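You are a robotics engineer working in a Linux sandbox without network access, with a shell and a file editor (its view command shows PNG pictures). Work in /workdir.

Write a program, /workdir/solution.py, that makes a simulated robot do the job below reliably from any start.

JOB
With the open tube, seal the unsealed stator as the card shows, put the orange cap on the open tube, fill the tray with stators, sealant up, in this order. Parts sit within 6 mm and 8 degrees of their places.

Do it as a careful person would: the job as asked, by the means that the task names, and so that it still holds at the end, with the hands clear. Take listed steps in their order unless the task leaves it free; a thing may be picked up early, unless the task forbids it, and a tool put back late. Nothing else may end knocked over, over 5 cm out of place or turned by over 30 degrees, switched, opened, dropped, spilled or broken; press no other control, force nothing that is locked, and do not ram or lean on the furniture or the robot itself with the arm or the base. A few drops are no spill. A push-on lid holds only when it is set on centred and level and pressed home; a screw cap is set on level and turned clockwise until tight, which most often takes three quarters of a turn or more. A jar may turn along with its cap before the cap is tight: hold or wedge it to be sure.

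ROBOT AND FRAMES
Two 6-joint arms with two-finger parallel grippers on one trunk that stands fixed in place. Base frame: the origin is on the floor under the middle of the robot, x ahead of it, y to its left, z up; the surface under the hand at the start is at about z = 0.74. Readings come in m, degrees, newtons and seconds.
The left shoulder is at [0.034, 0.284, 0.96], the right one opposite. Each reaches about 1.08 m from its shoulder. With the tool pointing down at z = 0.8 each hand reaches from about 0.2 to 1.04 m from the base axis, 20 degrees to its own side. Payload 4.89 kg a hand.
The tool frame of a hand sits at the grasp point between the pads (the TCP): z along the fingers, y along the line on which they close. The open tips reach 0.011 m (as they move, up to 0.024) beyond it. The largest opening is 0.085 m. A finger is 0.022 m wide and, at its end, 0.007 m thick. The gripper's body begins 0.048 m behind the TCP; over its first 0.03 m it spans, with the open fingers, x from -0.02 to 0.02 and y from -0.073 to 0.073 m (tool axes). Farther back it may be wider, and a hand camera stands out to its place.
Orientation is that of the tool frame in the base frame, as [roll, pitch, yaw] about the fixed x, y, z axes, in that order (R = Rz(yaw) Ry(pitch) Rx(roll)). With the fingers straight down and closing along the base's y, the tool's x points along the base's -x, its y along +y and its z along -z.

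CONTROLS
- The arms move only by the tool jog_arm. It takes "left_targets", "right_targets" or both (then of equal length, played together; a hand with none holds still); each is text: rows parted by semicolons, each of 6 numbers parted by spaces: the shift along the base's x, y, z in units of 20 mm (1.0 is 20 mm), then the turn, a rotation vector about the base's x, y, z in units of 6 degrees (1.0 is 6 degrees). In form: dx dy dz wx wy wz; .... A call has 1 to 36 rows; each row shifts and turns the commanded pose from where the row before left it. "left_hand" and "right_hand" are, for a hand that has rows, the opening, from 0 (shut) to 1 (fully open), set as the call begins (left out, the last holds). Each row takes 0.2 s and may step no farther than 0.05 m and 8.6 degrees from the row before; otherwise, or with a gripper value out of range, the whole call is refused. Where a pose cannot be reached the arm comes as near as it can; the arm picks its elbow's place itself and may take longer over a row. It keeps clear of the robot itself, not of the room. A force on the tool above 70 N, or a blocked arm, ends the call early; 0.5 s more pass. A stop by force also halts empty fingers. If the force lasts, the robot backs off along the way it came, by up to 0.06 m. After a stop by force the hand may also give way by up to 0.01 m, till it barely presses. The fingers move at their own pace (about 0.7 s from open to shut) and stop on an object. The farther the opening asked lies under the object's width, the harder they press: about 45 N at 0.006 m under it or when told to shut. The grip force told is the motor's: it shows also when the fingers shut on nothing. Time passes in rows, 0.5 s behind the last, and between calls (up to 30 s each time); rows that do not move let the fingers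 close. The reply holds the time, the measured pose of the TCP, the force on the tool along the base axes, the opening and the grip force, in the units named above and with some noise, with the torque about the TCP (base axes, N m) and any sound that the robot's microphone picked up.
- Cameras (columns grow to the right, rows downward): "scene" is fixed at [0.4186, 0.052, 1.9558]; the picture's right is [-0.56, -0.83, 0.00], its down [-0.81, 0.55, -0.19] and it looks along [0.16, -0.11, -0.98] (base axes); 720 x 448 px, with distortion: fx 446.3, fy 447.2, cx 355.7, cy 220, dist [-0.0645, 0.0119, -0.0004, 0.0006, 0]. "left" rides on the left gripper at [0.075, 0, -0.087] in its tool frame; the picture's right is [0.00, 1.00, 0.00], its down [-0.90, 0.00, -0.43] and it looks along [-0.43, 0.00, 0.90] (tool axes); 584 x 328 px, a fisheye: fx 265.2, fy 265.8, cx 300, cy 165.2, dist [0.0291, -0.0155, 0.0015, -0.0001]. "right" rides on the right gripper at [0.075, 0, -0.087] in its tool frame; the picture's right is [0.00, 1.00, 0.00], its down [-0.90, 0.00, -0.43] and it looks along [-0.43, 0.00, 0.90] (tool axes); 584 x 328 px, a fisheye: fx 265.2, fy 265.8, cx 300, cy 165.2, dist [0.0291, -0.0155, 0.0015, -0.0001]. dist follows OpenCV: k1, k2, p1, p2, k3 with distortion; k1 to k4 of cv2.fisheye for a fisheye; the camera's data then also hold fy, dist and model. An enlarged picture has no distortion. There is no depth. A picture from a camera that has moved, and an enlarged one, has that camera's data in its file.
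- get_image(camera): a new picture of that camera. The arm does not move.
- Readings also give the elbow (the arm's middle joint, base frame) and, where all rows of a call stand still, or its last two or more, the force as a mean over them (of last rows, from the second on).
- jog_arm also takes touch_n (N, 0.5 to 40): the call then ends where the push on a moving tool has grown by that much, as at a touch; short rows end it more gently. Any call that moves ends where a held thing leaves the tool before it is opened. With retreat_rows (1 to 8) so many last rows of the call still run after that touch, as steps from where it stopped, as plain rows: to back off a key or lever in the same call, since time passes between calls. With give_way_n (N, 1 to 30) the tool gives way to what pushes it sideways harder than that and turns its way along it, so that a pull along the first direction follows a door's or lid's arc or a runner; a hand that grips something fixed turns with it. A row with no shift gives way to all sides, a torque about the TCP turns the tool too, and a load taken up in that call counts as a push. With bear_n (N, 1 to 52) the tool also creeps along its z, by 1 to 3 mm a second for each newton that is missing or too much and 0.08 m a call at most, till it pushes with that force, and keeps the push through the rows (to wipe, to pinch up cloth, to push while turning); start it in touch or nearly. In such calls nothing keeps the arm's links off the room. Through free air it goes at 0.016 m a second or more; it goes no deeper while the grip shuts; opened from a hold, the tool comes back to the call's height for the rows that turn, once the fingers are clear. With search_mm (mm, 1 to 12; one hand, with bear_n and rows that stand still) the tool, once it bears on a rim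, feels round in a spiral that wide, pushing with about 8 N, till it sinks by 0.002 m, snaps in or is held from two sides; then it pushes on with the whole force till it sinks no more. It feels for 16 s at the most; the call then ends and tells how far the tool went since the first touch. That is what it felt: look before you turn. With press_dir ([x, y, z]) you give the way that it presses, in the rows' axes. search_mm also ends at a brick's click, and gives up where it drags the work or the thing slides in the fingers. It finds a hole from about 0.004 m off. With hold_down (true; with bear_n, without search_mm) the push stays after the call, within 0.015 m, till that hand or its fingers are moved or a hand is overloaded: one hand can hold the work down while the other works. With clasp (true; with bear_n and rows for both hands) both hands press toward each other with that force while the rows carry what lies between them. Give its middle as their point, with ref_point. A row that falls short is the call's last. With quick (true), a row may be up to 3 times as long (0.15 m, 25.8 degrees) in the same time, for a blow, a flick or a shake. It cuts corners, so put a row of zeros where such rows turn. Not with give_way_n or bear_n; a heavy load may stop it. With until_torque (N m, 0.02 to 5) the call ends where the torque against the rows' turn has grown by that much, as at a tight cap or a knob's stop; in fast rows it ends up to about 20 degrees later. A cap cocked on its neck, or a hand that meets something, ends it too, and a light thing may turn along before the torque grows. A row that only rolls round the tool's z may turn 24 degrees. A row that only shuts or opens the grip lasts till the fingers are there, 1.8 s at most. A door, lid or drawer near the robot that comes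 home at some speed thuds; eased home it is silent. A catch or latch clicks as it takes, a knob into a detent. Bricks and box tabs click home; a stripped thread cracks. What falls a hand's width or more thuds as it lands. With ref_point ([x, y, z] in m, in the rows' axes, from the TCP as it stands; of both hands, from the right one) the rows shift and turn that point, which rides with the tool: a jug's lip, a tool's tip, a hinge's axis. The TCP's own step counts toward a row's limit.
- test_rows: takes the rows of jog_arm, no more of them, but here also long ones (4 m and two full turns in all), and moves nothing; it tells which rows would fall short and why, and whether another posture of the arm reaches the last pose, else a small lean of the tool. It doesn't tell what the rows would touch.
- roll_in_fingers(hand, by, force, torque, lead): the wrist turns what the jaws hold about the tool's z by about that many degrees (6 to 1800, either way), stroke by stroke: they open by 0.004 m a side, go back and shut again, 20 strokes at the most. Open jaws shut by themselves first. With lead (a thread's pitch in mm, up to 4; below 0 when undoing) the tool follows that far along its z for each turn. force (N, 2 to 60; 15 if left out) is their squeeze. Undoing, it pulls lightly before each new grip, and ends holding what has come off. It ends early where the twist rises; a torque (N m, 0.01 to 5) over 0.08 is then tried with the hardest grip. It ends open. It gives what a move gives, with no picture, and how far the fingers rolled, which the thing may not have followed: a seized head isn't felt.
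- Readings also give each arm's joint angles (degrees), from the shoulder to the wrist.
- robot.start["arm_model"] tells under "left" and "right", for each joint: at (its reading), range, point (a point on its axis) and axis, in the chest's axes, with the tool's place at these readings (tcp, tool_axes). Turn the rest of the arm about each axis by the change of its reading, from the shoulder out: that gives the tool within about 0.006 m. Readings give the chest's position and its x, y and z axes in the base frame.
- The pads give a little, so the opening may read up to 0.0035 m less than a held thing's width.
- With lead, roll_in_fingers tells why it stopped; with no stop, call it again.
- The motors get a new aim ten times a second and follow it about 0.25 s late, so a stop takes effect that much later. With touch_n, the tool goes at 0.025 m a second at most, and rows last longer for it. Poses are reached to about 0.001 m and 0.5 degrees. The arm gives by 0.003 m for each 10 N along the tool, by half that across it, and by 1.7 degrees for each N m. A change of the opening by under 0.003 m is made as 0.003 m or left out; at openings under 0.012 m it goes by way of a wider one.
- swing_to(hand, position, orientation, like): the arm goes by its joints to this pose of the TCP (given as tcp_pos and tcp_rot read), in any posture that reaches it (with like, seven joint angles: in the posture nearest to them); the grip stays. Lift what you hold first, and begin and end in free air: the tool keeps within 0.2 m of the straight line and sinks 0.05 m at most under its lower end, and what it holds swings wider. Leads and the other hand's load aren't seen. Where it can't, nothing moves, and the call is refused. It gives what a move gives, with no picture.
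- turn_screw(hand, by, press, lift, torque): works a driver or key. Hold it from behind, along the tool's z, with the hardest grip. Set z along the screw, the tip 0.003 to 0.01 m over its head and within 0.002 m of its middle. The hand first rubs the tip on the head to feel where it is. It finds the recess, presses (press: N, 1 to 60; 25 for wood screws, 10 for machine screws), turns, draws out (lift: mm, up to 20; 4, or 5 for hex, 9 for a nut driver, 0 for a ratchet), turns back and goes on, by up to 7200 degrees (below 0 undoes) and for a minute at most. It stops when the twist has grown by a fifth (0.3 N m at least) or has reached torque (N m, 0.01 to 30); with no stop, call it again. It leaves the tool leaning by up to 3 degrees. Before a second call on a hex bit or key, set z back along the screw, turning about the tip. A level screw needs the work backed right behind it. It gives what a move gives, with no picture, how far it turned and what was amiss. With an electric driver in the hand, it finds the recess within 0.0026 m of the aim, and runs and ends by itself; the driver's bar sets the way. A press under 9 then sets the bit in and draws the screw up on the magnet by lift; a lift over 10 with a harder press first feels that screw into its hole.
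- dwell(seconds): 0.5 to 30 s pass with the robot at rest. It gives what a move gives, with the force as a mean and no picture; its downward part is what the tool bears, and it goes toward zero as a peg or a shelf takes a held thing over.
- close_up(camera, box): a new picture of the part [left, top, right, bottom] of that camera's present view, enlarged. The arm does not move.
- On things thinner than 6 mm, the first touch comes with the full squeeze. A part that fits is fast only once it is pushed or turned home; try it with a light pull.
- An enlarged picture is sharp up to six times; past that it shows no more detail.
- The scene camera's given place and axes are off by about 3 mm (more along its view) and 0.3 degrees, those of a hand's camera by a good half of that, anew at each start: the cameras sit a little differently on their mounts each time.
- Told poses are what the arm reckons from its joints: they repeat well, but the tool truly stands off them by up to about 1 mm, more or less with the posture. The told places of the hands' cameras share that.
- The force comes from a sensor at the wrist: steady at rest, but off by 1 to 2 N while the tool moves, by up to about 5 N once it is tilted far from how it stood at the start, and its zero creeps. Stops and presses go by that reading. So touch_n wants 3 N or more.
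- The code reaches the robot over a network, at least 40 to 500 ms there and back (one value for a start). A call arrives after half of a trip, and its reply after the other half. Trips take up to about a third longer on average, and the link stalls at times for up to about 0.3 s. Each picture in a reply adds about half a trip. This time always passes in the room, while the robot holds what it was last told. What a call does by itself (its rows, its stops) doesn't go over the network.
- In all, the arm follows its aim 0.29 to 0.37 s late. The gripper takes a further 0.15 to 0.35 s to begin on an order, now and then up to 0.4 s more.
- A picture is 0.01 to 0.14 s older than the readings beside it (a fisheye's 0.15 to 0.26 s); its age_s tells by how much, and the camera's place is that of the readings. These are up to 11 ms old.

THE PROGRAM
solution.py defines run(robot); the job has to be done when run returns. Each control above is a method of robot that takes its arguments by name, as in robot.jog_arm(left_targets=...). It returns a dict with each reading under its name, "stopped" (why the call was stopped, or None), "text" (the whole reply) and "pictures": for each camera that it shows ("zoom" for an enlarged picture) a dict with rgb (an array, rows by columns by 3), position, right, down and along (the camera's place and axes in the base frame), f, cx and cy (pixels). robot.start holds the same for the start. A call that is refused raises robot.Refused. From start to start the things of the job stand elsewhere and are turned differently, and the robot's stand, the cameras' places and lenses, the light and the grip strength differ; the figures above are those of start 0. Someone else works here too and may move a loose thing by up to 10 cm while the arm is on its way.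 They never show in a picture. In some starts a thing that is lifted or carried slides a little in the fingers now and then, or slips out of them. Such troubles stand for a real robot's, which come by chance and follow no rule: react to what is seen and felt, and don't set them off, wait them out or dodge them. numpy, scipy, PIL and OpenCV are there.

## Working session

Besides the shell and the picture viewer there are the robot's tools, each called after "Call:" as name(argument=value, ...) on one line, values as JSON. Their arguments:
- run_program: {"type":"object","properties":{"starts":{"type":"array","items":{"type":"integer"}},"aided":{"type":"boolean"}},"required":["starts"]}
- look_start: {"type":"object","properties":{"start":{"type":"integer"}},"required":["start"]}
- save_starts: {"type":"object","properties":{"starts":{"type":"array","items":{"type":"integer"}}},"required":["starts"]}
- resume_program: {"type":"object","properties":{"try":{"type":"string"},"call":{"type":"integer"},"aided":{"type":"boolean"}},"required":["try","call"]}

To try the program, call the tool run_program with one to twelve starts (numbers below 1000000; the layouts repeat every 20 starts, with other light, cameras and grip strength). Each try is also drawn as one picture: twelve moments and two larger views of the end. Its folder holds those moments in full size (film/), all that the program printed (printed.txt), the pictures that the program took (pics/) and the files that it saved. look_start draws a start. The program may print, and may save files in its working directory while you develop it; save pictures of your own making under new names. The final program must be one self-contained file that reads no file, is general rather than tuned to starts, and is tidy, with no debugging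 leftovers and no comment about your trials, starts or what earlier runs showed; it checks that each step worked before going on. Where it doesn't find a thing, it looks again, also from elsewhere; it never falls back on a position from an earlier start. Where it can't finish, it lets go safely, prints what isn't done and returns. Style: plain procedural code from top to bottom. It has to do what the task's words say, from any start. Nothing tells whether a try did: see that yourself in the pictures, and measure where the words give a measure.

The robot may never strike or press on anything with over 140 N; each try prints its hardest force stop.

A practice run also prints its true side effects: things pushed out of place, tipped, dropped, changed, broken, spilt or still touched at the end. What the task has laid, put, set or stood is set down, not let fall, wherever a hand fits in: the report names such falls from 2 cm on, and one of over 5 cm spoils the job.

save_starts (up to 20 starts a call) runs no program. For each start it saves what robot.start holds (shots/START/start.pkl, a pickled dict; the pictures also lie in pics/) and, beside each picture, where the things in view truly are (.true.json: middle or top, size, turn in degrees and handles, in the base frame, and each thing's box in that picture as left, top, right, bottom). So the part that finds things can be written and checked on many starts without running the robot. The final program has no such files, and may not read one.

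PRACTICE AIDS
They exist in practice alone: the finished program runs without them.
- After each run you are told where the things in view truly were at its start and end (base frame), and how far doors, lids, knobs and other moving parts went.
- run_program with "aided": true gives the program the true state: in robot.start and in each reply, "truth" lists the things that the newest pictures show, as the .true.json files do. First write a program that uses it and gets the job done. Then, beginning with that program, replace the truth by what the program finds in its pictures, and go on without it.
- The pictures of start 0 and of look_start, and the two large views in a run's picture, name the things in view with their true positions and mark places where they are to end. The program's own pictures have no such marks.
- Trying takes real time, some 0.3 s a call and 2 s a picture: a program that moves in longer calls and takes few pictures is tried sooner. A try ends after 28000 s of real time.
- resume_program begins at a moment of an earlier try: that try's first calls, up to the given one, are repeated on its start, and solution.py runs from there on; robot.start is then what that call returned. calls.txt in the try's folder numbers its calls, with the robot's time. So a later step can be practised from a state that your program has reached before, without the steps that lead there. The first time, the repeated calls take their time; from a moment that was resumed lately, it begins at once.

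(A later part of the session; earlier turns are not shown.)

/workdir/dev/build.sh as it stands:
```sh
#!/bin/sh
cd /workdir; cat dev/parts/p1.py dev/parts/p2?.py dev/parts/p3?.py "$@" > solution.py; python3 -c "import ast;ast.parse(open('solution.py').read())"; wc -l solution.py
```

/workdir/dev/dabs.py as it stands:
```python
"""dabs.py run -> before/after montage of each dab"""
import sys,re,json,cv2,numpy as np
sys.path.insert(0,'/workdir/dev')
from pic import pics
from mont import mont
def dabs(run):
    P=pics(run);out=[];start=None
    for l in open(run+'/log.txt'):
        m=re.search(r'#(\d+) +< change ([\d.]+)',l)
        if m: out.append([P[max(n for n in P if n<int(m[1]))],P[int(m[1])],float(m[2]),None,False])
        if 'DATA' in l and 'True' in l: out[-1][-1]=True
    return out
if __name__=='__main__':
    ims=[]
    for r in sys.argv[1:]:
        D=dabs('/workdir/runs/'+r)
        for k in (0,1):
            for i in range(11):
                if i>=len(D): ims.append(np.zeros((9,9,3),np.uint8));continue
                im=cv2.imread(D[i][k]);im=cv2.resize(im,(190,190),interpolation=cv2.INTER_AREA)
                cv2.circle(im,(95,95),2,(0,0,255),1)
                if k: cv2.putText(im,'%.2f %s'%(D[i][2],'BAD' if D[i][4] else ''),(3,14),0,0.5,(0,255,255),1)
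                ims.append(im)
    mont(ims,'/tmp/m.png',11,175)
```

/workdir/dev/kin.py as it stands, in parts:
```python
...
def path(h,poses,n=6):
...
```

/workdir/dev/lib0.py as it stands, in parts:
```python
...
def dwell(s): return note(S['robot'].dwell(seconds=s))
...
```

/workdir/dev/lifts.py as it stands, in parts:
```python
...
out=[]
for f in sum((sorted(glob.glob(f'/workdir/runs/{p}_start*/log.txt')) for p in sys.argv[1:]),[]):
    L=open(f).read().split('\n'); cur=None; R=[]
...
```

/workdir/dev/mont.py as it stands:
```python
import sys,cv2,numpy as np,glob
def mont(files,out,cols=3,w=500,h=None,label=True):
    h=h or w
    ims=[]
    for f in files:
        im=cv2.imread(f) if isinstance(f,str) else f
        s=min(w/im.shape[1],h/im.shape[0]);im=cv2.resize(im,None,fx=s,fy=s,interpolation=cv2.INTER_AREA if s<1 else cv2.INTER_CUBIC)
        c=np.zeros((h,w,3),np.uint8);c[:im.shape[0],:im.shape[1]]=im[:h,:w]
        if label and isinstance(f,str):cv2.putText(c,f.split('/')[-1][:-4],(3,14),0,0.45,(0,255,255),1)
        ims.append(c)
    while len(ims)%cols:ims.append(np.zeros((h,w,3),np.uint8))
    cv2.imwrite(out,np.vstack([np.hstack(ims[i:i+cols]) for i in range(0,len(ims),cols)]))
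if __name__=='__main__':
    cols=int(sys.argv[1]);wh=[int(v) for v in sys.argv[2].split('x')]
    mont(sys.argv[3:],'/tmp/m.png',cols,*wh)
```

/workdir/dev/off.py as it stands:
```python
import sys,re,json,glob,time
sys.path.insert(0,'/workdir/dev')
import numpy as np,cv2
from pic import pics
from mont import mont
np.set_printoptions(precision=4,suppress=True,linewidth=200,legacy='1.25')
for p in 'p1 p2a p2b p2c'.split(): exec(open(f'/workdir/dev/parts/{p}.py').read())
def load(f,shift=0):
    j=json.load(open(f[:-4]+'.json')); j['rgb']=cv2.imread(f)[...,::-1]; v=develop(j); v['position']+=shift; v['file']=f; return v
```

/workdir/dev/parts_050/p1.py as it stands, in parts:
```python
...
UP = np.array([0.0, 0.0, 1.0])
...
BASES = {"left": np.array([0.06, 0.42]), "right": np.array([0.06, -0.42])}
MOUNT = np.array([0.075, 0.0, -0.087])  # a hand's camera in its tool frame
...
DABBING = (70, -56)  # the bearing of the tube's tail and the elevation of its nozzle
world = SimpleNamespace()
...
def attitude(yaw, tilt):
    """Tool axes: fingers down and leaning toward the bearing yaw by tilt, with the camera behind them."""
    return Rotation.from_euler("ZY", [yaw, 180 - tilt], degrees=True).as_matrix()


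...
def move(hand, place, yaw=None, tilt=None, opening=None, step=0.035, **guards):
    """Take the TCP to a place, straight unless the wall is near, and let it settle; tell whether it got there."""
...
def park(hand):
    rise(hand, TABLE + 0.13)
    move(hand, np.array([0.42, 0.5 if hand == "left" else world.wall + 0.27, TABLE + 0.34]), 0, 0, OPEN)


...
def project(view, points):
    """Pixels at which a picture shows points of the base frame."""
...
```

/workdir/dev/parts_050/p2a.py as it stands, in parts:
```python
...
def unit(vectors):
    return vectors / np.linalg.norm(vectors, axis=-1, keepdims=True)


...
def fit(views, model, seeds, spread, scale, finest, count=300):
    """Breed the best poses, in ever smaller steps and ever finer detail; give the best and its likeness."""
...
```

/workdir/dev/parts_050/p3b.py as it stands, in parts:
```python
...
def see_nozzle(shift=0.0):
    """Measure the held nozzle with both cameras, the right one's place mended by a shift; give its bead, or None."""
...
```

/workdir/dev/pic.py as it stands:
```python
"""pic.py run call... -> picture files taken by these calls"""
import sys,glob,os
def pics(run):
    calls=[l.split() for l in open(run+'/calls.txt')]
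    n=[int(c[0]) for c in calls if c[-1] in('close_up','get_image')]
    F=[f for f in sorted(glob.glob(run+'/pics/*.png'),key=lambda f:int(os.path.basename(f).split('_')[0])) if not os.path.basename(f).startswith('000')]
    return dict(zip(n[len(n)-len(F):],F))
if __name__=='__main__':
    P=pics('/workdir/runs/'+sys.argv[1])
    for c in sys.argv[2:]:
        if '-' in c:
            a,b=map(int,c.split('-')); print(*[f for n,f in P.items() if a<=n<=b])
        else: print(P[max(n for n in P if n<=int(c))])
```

View /tmp/m.png

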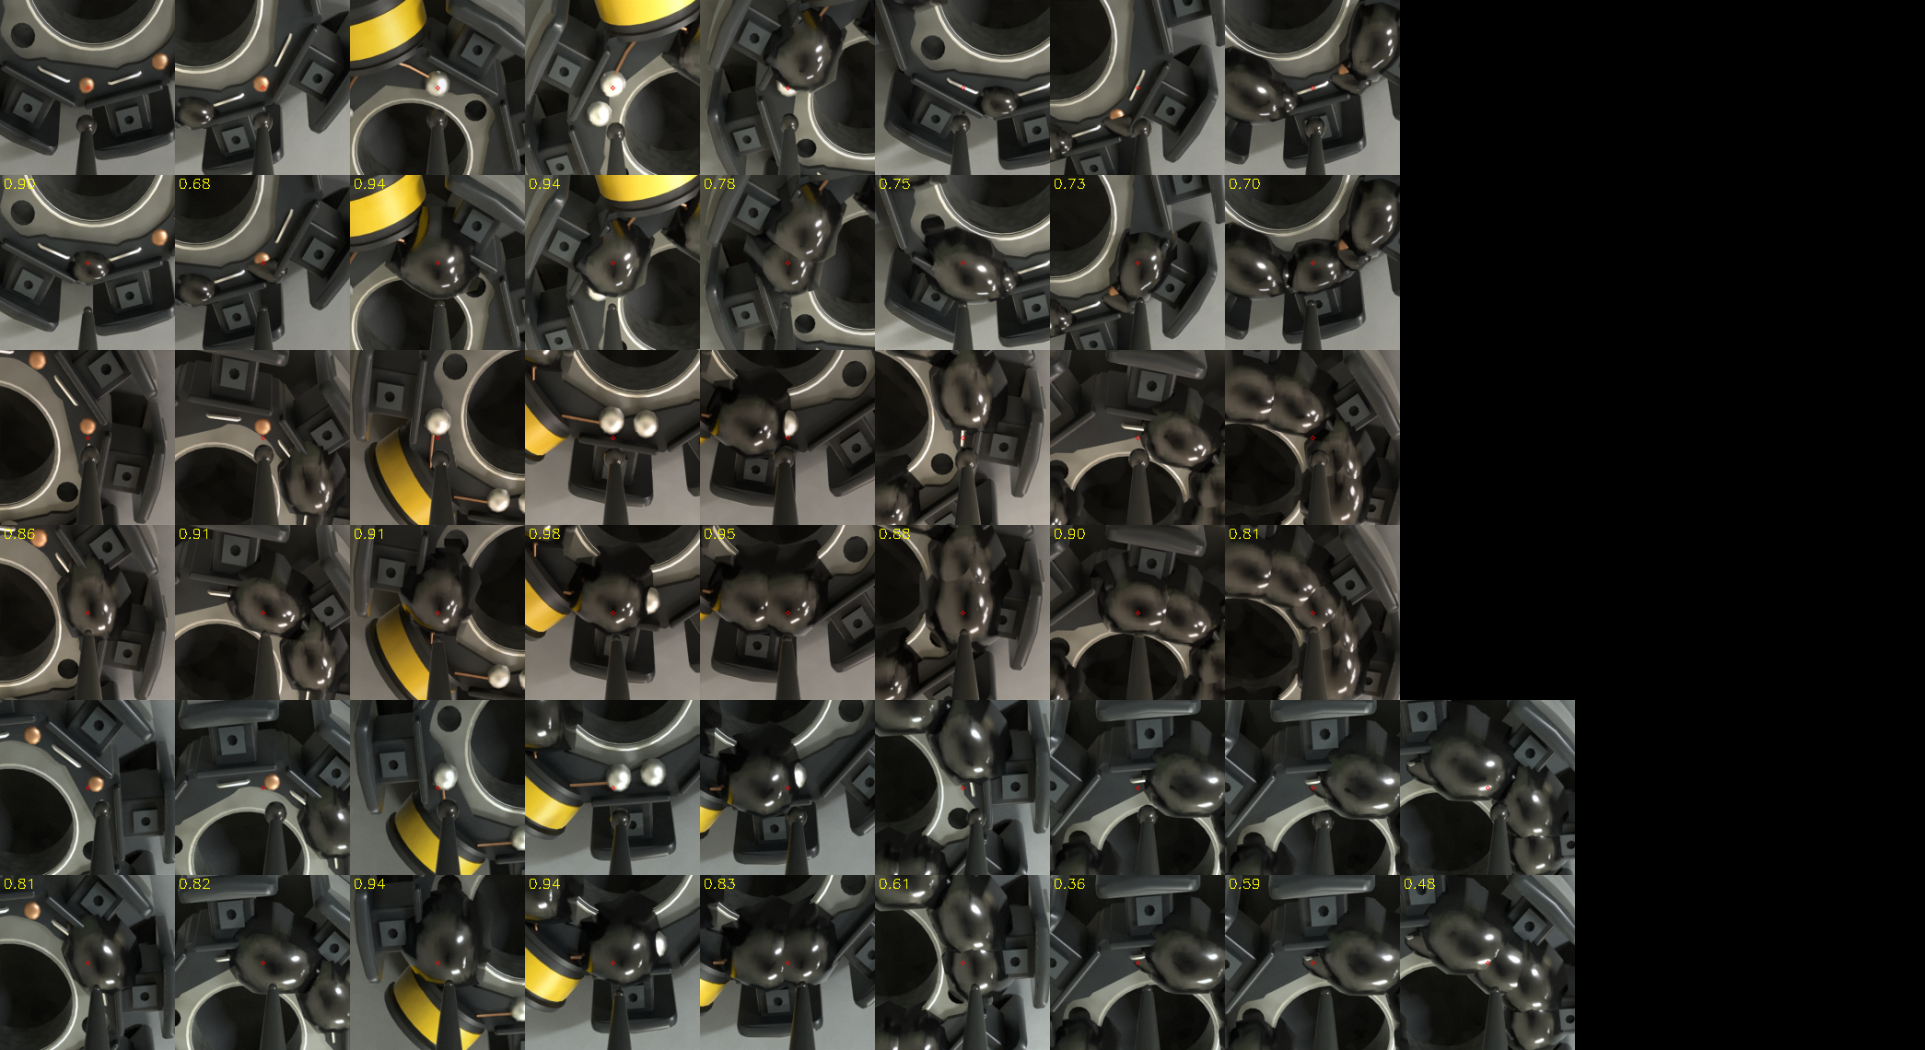

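```bash
cd /workdir; cat > dev/aim.py <<'EOF'
"""aim.py n run... -> before pictures of dab n with believed joint (green) and tip (red)"""
exec(open('/workdir/dev/off.py').read())
ims=[]
for r in sys.argv[2:]:
    run='/workdir/runs/'+r; L=open(run+'/log.txt').read(); P=pics(run)
    me=np.array(re.search(r"'left': array\(\[(.*?)\]",L[L.rindex('mount'):]).group(1).split(','),float)
    T=list(re.finditer(r'#(\d+) +> touch_joint \(\[(.*?)\]',L))
    for n in map(int,sys.argv[1].split(',')):
        m=T[n]; j=np.array(m[2].split(),float); v=load(P[int(m[1])+1]); v['position']+=attitude(DABBING[0],22)@me
        im=cv2.resize(cv2.imread(v['file']),(460,460),interpolation=cv2.INTER_CUBIC); k=460/v['light'].shape[0]
        for q,c in ((j,(0,255,0)),(j+0.016*UP,(0,0,255))):
            cv2.drawMarker(im,tuple(((project(v,q)+0.5)*k).astype(int)),c,cv2.MARKER_CROSS,10,1)
        cv2.putText(im,'%s %d'%(r[-3:],n),(3,14),0,0.5,(0,255,255),1); ims.append(im)
mont(ims,'/tmp/m.png',4,460)
EOF
python3 dev/aim.py 1 050_start{116,117,118,119,120,121,122,123}; for k in 116 117 118 119 120 121 122 123; do echo "$k $(tail -1 runs/050_start$k/log.txt | sed 's/.*mount//; s/array//g')"; grep -A8 -m1 "> seal_joints" runs/050_start$k/log.txt | grep "fit stator" | sed 's/.*model//'; done
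```

```text
116  {'left': ([ 0.0013,  0.0016, -0.0008]), 'right': ([ 0.0003,  0.001 , -0.0031])}
 ([ 0.3936 -0.1704  0.74   86.8091  0.      0.    ],0.5967)
 ([ 0.3932 -0.1714  0.74   86.7686  0.      0.    ],0.5267)
117  {'left': ([ 0.0007, -0.0025, -0.0042]), 'right': ([-0.0008, -0.0006,  0.003 ])}
 ([  0.436    0.0039   0.74   -18.1094   0.       0.    ],0.606)
 ([  0.4355   0.0042   0.74   -18.1759   0.       0.    ],0.5865)
118  {'left': ([ 0.0017,  0.0006, -0.0001]), 'right': ([-0.0004,  0.0007,  0.    ])}
 ([ 0.4841 -0.2101  0.74    2.4722  0.      0.    ],0.6313)
 ([ 0.4853 -0.21    0.74    1.101   0.      0.    ],0.5777)
119  {'left': ([-0.002 , -0.0025, -0.0003]), 'right': ([ 0.0025, -0.0029, -0.0021])}
 ([ 0.3946 -0.1024  0.74   30.6245  0.      0.    ],0.5814)
 ([ 0.3953 -0.1013  0.74   29.4257  0.      0.    ],0.5727)
120  {'left': ([-0.0005,  0.0005,  0.0014]), 'right': ([ 0.0004, -0.0006,  0.0007])}
 ([  0.4413  -0.189    0.74   -22.0884   0.       0.    ],0.5923)
 ([  0.4419  -0.1894   0.74   -22.7282   0.       0.    ],0.5921)
121  {'left': ([-0.0034,  0.    ,  0.004 ]), 'right': ([-0.0021, -0.0015,  0.0006])}
 ([ 0.5055 -0.228   0.74   15.3838  0.      0.    ],0.5667)
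 ([ 0.5054 -0.2283  0.74   14.6082  0.      0.    ],0.5786)
122  {'left': ([-0.0027, -0.0007, -0.0002]), 'right': ([ 0.0012,  0.0016, -0.0018])}
 ([ 0.4494 -0.1016  0.74   64.7965  0.      0.    ],0.4493)
 ([ 0.4499 -0.1029  0.74   64.1753  0.      0.    ],0.5325)
123  {'left': ([-0.0008,  0.0006,  0.0002]), 'right': ([ 0.0007, -0.0002,  0.0007])}
 ([  0.4866  -0.1551   0.74   -94.7342   0.       0.    ],0.5926)
 ([  0.4891  -0.1558   0.74   -94.1702   0.       0.    ],0.5693)
```

View /tmp/m.png

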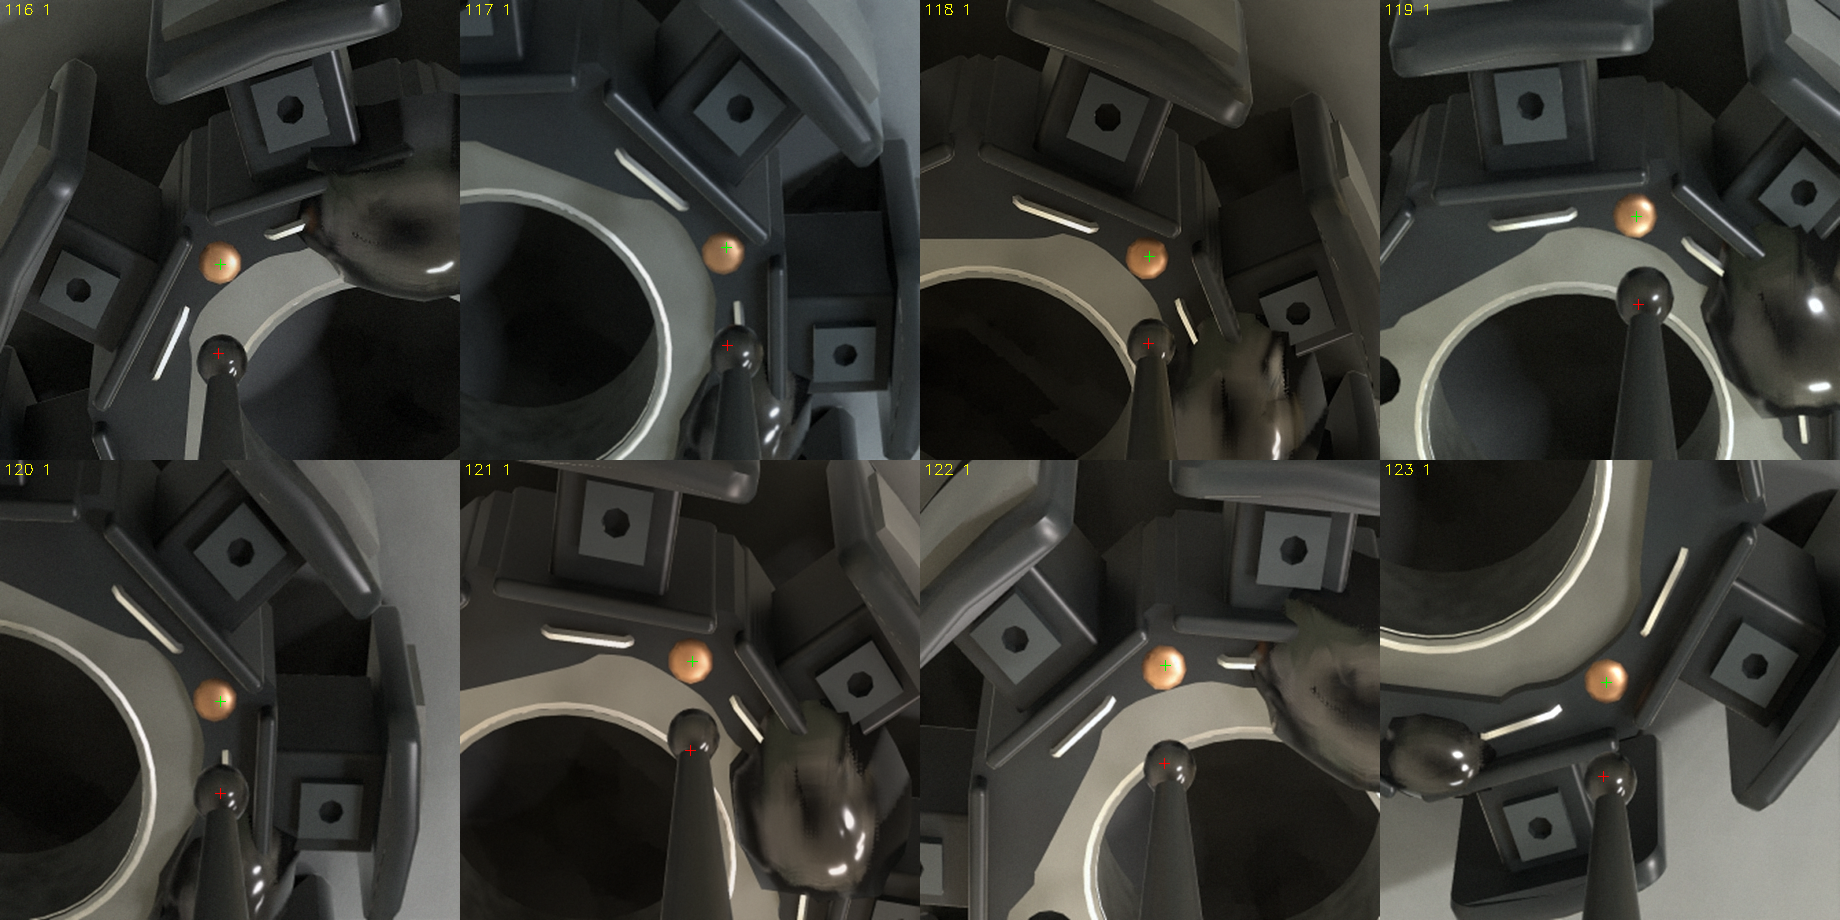

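```bash
cd /workdir; ls dev; grep -h "DATA" runs/041_start*/log.txt | cut -c12-140 | head -70; grep -n "DATA" -B14 -A3 runs/041_start0/solution.py | tail -40
```

```text
aim.py
an.py
build.sh
crop.py
dabs.py
ds.py
e1.py
e10.py
e11.py
e12.py
e2.py
e3.py
e4.py
e5.py
e6.py
e7.py
e7h.py
e8.py
e9.py
g0.py
g1.py
g2.py
grips.py
kin.py
lib0.py
lifts.py
mont.py
off.py
parts
parts_030
parts_041
parts_046
parts_050
pic.py
rect.py
resume.py
sm.py
trace.py
vt.py
x_neck.py
x_tubedrop.py
   DATA 1 False [0.43131, -0.16909, 0.7622] [-0.00084, 0.0014, 0.00248] 0.68
   DATA 2 True [0.42086, -0.18128, 0.7622] [-0.00084, 0.0014, 0.00248] 0.83
    DATA 3 False [0.42086, -0.18128, 0.7612] [-0.00084, 0.0014, 0.00248] 0.85
    DATA 4 False [0.42178, -0.19799, 0.7622] [-0.00084, 0.0014, 0.00248] 0.76
    DATA 5 False [0.45304, -0.20567, 0.7645] [-0.00084, 0.0014, 0.00248] 0.95
    DATA 6 False [0.46141, -0.18273, 0.7645] [-0.00084, 0.0014, 0.00248] 0.92
    DATA 7 False [0.4578, -0.17574, 0.7645] [-0.00084, 0.0014, 0.00248] 0.90
    DATA 8 True [0.42497, -0.17325, 0.7626] [-0.00084, 0.0014, 0.00248] 0.16
    DATA 9 False [0.42497, -0.17325, 0.7611] [-0.00084, 0.0014, 0.00248] 0.87
    DATA 10 False [0.41906, -0.18942, 0.7626] [-0.00084, 0.0014, 0.00248] 0.07
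   DATA 1 False [0.48608, -0.21884, 0.7622] [-0.00299, -0.00088, 0.0019] 0.93
   DATA 2 True [0.48508, -0.23487, 0.7622] [-0.00299, -0.00088, 0.0019] 0.40
    DATA 3 False [0.48508, -0.23487, 0.7617] [-0.00299, -0.00088, 0.0019] 0.85
    DATA 4 False [0.49588, -0.24765, 0.7622] [-0.00299, -0.00088, 0.0019] 0.93
    DATA 5 False [0.52546, -0.23496, 0.7645] [-0.00299, -0.00088, 0.0019] 0.95
    DATA 6 False [0.51833, -0.21161, 0.7645] [-0.00299, -0.00088, 0.0019] 0.95
    DATA 7 False [0.51124, -0.2082, 0.7645] [-0.00299, -0.00088, 0.0019] 0.92
    DATA 8 True [0.48353, -0.22598, 0.7626] [-0.00299, -0.00088, 0.0019] 0.00
    DATA 9 False [0.48353, -0.22598, 0.7621] [-0.00299, -0.00088, 0.0019] 0.87
    DATA 10 False [0.48934, -0.24232, 0.7626] [-0.00299, -0.00088, 0.0019] 0.60
   DATA 1 False [0.39579, -0.11337, 0.7622] [0.00127, 0.0005, 0.00028] 0.68
   DATA 2 True [0.3897, -0.12822, 0.7622] [0.00127, 0.0005, 0.00028] 0.70
    DATA 3 False [0.3897, -0.12822, 0.7617] [0.00127, 0.0005, 0.00028] 0.85
    DATA 4 False [0.39582, -0.1438, 0.7622] [0.00127, 0.0005, 0.00028] 0.94
    DATA 5 False [0.42791, -0.14128, 0.7645] [0.00127, 0.0005, 0.00028] 0.90
    DATA 6 False [0.42866, -0.11687, 0.7645] [0.00127, 0.0005, 0.00028] 0.96
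    DATA 7 False [0.42304, -0.11137, 0.7645] [0.00127, 0.0005, 0.00028] 0.86
    DATA 8 True [0.39108, -0.11931, 0.7626] [0.00127, 0.0005, 0.00028] 0.10
    DATA 9 False [0.39108, -0.11931, 0.7621] [0.00127, 0.0005, 0.00028] 0.87
    DATA 10 False [0.39054, -0.13652, 0.7626] [0.00127, 0.0005, 0.00028] 0.32
   DATA 1 False [0.47014, -0.08624, 0.7622] [-0.00191, -0.0002, 0.00396] 0.80
   DATA 2 True [0.4547, -0.08185, 0.7622] [-0.00191, -0.0002, 0.00396] 0.74
    DATA 3 False [0.4547, -0.08185, 0.7617] [-0.00191, -0.0002, 0.00396] 0.73
    DATA 4 False [0.43991, -0.08968, 0.7622] [-0.00191, -0.0002, 0.00396] 0.80
    DATA 5 False [0.44602, -0.12129, 0.7635] [-0.00191, -0.0002, 0.00396] 0.96
    DATA 6 False [0.47035, -0.11928, 0.7645] [-0.00191, -0.0002, 0.00396] 0.94
    DATA 7 False [0.47519, -0.11308, 0.7645] [-0.00191, -0.0002, 0.00396] 0.76
    DATA 8 True [0.46371, -0.08222, 0.7626] [-0.00191, -0.0002, 0.00396] 0.55
    DATA 9 False [0.46371, -0.08222, 0.7621] [-0.00191, -0.0002, 0.00396] 0.91
    DATA 10 False [0.44655, -0.08362, 0.7626] [-0.00191, -0.0002, 0.00396] 0.90
   DATA 1 False [0.41372, -0.10551, 0.7622] [0.00038, -0.0, 0.00089] 0.77
   DATA 2 True [0.39777, -0.10366, 0.7622] [0.00038, -0.0, 0.00089] 0.76
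    DATA 3 False [0.39777, -0.10366, 0.7617] [0.00038, -0.0, 0.00089] 0.70
    DATA 4 False [0.38443, -0.11376, 0.7622] [0.00038, -0.0, 0.00089] 0.80
    DATA 5 False [0.39553, -0.14398, 0.7645] [0.00038, -0.0, 0.00089] 0.94
    DATA 6 False [0.41923, -0.1381, 0.7645] [0.00038, -0.0, 0.00089] 0.94
    DATA 7 False [0.42301, -0.1312, 0.7645] [0.00038, -0.0, 0.00089] 0.76
    DATA 8 True [0.40673, -0.10258, 0.7626] [0.00038, -0.0, 0.00089] 0.70
    DATA 9 False [0.40673, -0.10258, 0.7621] [0.00038, -0.0, 0.00089] 0.88
    DATA 10 False [0.39001, -0.10672, 0.7626] [0.00038, -0.0, 0.00089] 0.19
   DATA 1 False [0.32553, -0.18315, 0.7622] [-0.00081, -0.00083, -0.00071] 0.82
   DATA 2 True [0.33347, -0.1971, 0.7622] [-0.00081, -0.00083, -0.00071] 0.17
    DATA 3 False [0.33347, -0.1971, 0.7617] [-0.00081, -0.00083, -0.00071] 0.96
    DATA 4 False [0.34951, -0.20188, 0.7622] [-0.00081, -0.00083, -0.00071] 0.77
    DATA 5 False [0.3673, -0.17506, 0.7645] [-0.00081, -0.00083, -0.00071] 0.92
    DATA 6 False [0.34854, -0.15943, 0.7645] [-0.00081, -0.00083, -0.00071] 0.93
    DATA 7 False [0.34075, -0.16046, 0.7645] [-0.00081, -0.00083, -0.00071] 0.90
    DATA 8 True [0.3273, -0.19051, 0.7626] [-0.00081, -0.00083, -0.00071] 0.23
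    DATA 9 False [0.3273, -0.19051, 0.7621] [-0.00081, -0.00083, -0.00071] 0.92
    DATA 10 False [0.34052, -0.20155, 0.7626] [-0.00081, -0.00083, -0.00071] 0.84
1137-_tj = touch_joint
1138-def touch_joint(joint):
1139-    _off[0] += 1
1140-    n = _off[0]
1141-    inward = unit(np.r_[(world.stator[:3] - joint)[:2], 0])
1142-    bad = n in _BAD
1143-    real = joint + (0.003 * inward if bad else 0)
1144-    before = photo("left", joint, 0.016)
1145-    for height in (0.009, 0.006, 0.0045, 0.0035, 0.0026, 0.0018, 0.0011, 0.0005, 0.0):
1146-        jog("left", [row((real + height * UP - nozzle()[:3]) * [0.5, 0.5, 0.85])])
1147-        _log('  tip %s' % ((nozzle()[:3] - real - height * UP) * 1000).round(2))
1148-    pause(2)
1149-    point_nozzle(joint + 0.016 * UP, 30, -56)
1150-    c = change(before, photo("left", joint, 0.016), joint)
1151:    _log('DATA %d %s %s %s %.2f' % (n, bad, joint.round(5).tolist(), world.mount_error['left'].round(5).tolist(), c))
1152-    return not bad
1153-_BAD = (2, 8)
```

```bash
cd /workdir; cat > dev/depth.py <<'EOF'
exec(open('/workdir/dev/off.py').read())
def vec(s): return np.array(s.replace(',',' ').split(),float)
def stations(r):
    run='/workdir/runs/'+r; L=open(run+'/log.txt').read(); P=pics(run); tail=L[L.rindex('mount'):]
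    me={h:vec(re.search(r"'%s': array\(\[(.*?)\]"%h,tail).group(1)) for h in BASES}
    def view(n,h):
        v=load(P[n]); lens=np.array([[0,-0.9,-0.43],[1,0,0],[0,-0.43,0.9]]); v['position']+=v['axes']@lens.T@me[h]; return v
    out=[]
    for m in re.finditer(r'#(\d+) +> dab \(\[(.*?)\],\[(.*?)\],\[(.*?)\]\)\n(?:.*\n){1,2}?.*#(\d+) +> see_nozzle.*\n.*fit nozzle_model \(\[(.*?)\],(.*?)\)\n(?:.*\n){1,4}?.*#(\d+) +fit stator_model \(\[(.*?)\],(.*?)\)',L):
        n=int(m[5]); out.append(dict(stator=vec(m[2]),wit=vec(m[3]),joint=vec(m[4]),pose=vec(m[6]),score=float(m[7]),found=vec(m[9]),fs=float(m[10]),L=view(n+1,'left'),R=view(n+2,'right'),W=view(int(m[8]),'right')))
    return out
if __name__=='__main__':
  for r in sys.argv[1:]:
    S=stations(r); a=[];b=[];c=[]
    for s in S[:8]:
        p=s['pose']; ray=unit(p[:3]-s['L']['position']); d=np.linalg.norm(p[:3]-s['L']['position'])
        q,sc=fit([s['L']],nozzle_model,[np.r_[p[:3]+t*ray,p[3:]] for t in np.linspace(-0.008,0.008,33)],[0.0005,0.0005,0.001,0.01,0.01,0.01],0.0004,0.0002)
        a.append('%.1f'%(d*1000)); b.append('%+.1f'%((q[:3]-p[:3])@ray*1000)); c.append('%.1f,%.1f'%tuple((s['found']-s['wit'])[:2]*1000))
    print(r[-3:],'d',*a,'| mono',*b,'| wit',*c[:5])
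EOF
python3 dev/depth.py 050_start{116,117,118,119,120,121,122,123} 043_start{110,112,113,114}
```

```text
116 d 150.6 150.5 150.5 150.8 151.0 151.6 148.9 149.5 | mono +4.5 +5.1 +4.4 +6.2 +6.2 +5.0 +6.4 +2.5 | wit -0.1,0.2 -0.1,-0.3 -0.2,-0.1 -0.2,-0.2 -0.1,-0.2
117 d 152.8 151.3 152.5 150.5 152.5 151.7 152.2 150.6 | mono +3.9 +4.4 +5.9 +3.8 +6.1 +4.5 +4.9 +4.6 | wit -0.3,-0.2 -0.3,0.0 -0.5,-0.5 -0.3,-0.1 0.1,0.0
118 d 149.5 151.1 152.1 153.3 150.1 151.0 150.5 151.6 | mono +4.2 +4.3 +4.2 +4.4 +3.7 +5.6 +4.0 +3.4 | wit -0.4,0.1 -0.2,-0.2 0.0,0.0 -0.2,0.0 -0.2,0.1
119 d 148.1 148.3 147.4 149.4 147.7 145.8 145.5 145.0 | mono +3.5 +3.9 +4.0 +3.5 +2.4 +3.7 +5.1 +4.0 | wit 0.2,-0.5 0.0,-0.3 0.0,-0.5 -0.1,-1.8 -0.1,0.1
120 d 148.2 148.7 147.2 133.2 148.5 147.7 148.4 147.2 | mono +4.7 +4.0 +2.9 +1.4 +4.6 +4.7 +3.2 +4.7 | wit -0.1,-0.1 0.2,0.0 -0.1,-0.2 -0.1,-0.1 0.3,-0.4
121 d 146.7 145.0 145.4 144.8 145.5 145.8 146.2 146.1 | mono +2.8 +3.1 +3.8 +3.5 +2.9 +3.3 +2.9 +2.8 | wit 0.2,0.1 -0.1,0.2 0.1,0.0 0.1,0.5 0.0,0.1
122 d 149.4 146.8 148.7 149.0 148.1 148.2 147.3 148.8 | mono +2.8 +5.1 +4.3 +4.5 +1.8 +5.0 +4.0 +4.7 | wit 0.0,0.0 -0.2,0.2 -0.1,0.1 -0.2,0.0 0.0,0.4
123 d 148.7 147.7 147.5 147.0 149.3 147.3 148.7 148.9 | mono +5.3 +6.3 +4.1 +4.9 +5.7 +3.3 +4.5 +6.6 | wit 0.1,0.0 -0.2,-0.4 0.0,0.0 -0.1,-0.3 0.4,0.0
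110 d 155.9 156.4 156.1 155.5 152.2 152.7 152.3 153.3 | mono -1.1 -0.7 -0.4 -0.7 +1.6 +2.9 +3.7 +2.3 | wit 0.1,0.1 0.0,0.1 0.0,0.2 -2.3,-1.8 0.0,0.0
112 d 150.8 151.0 151.3 152.2 150.5 150.9 150.3 151.0 | mono +4.3 +5.2 +4.2 +2.6 +3.0 +3.2 +3.6 +3.9 | wit -0.1,0.1 -0.1,0.1 -0.1,0.1 -0.3,0.2 -0.3,0.2
113 d 150.9 152.0 150.0 151.1 150.7 151.1 152.1 150.2 | mono +2.7 +2.3 +2.0 +2.7 +3.2 +3.2 +2.9 +2.7 | wit 0.0,0.0 0.0,0.1 0.1,0.0 0.0,0.0 0.1,0.2
114 d 147.3 147.6 148.0 149.0 149.4 146.5 146.5 147.0 | mono +3.9 +4.2 +3.0 +3.0 +4.5 +3.8 +3.4 +2.5 | wit -0.2,0.0 -0.2,0.0 -0.1,-0.1 0.0,0.1 0.0,0.2
```

```bash
cd /workdir; python3 - <<'EOF'
import sys; sys.path.insert(0,'dev')
from dabs import dabs
from mont import mont
from pic import pics
import re
D=dabs('runs/050_start123'); E=dabs('runs/050_start119')
def insp(run):
    L=open(run+'/log.txt').read(); P=pics(run); m=re.search(r'#(\d+) +> seal_joints',L); return P[int(m[1])+4]
mont([D[0][1],D[1][1],D[7][1],insp('runs/050_start123'),E[6][0],E[6][1],E[7][1],E[8][1]],'/tmp/m.png',4,460)
EOF
```

```text
(no output)
```

View /tmp/m.png

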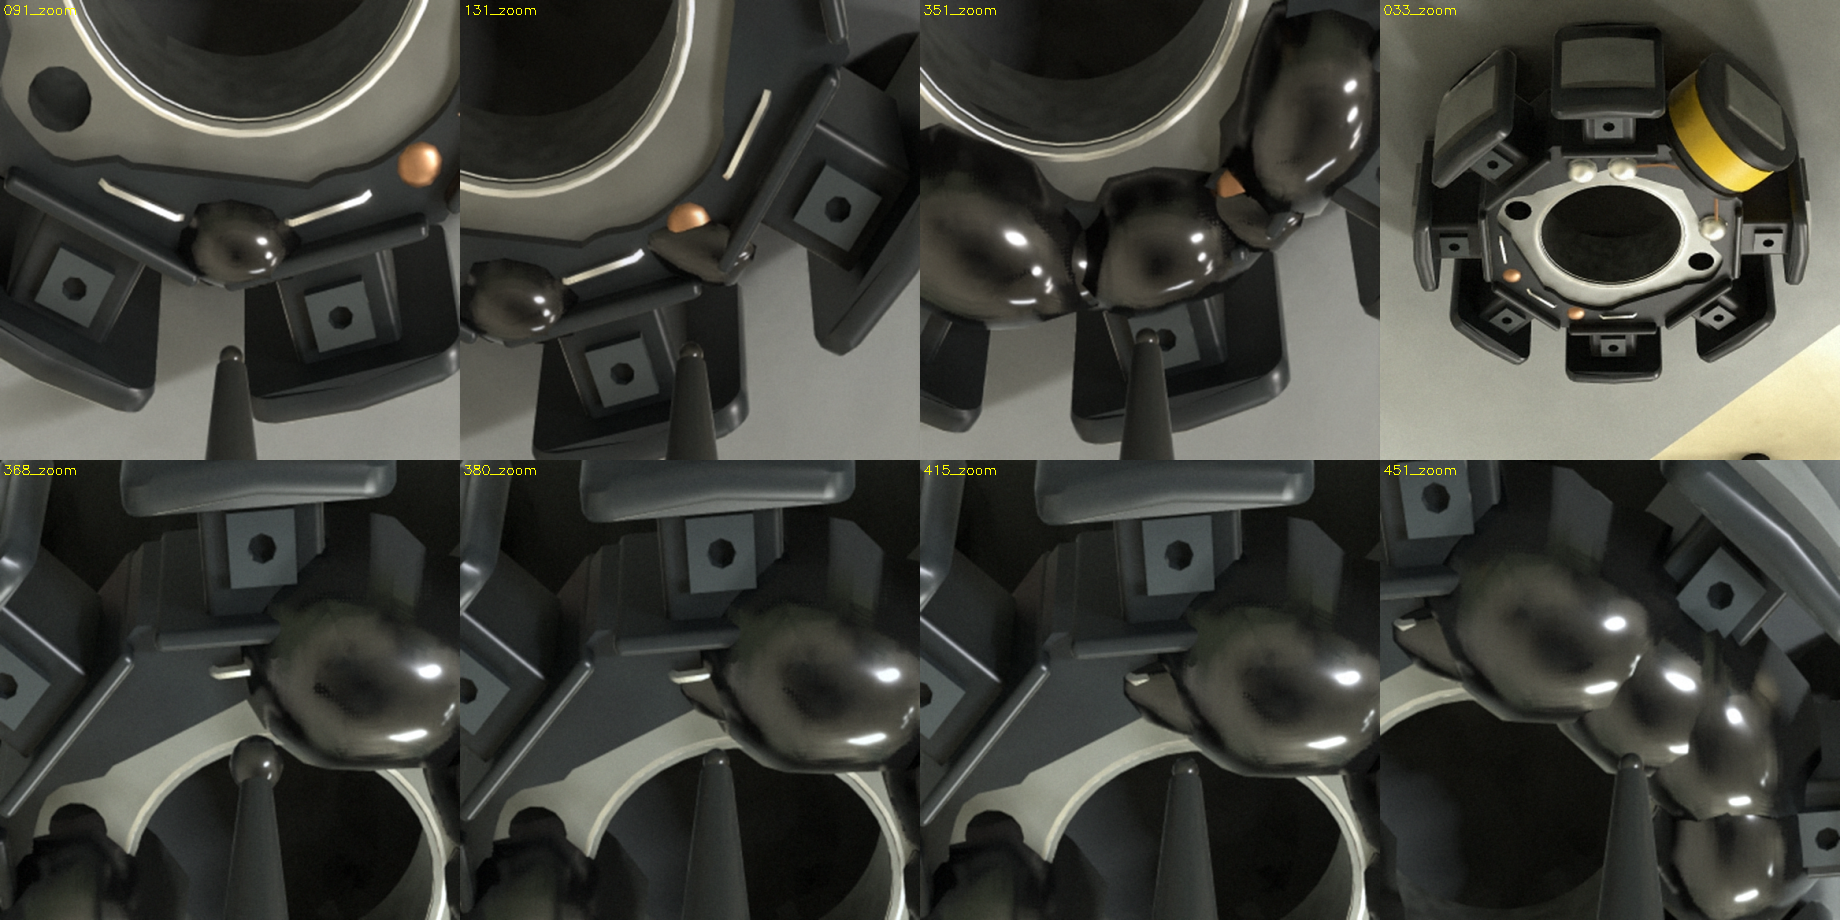

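```bash
cd /workdir; for k in 119 123; do grep -m1 "> cap_tube" runs/050_start$k/log.txt; grep "< find_stator" runs/050_start$k/log.txt | tail -1; done; cat > dev/x_look.py <<'EOF'

def run(robot):
    world.robot, world.readings, world.wall = robot, robot.dwell(seconds=0.5), -2
    park('right')
    import json
    for name in ('119', '123'):
        pass
    spot = np.array(SPOT)
    for yaw, tilt in ((0, -25), (90, 5), (-90, 5), (0, 10)):
        axes = attitude(yaw, tilt)
        look = axes @ np.array([-0.43, 0, 0.9])
        move('left', spot + 0.021 * UP - 0.17 * look - axes @ MOUNT, yaw, tilt)
        robot.close_up(camera='left', box=[245, 110, 355, 220])
EOF
echo "SPOT=[0.487,-0.155,0.74]" > /tmp/spot.py; dev/build.sh /tmp/spot.py dev/x_look.py
```

```text
 795.7 #411 > cap_tube ()
 452.4 #209  < find_stator [ 0.3955 -0.1029  0.74   30.1527  0.      0.    ]
 423.5 #320 > cap_tube ()
  12.9 #9  < find_stator [  0.4887  -0.1543   0.74   -93.6755   0.       0.    ]
1194 solution.py
```

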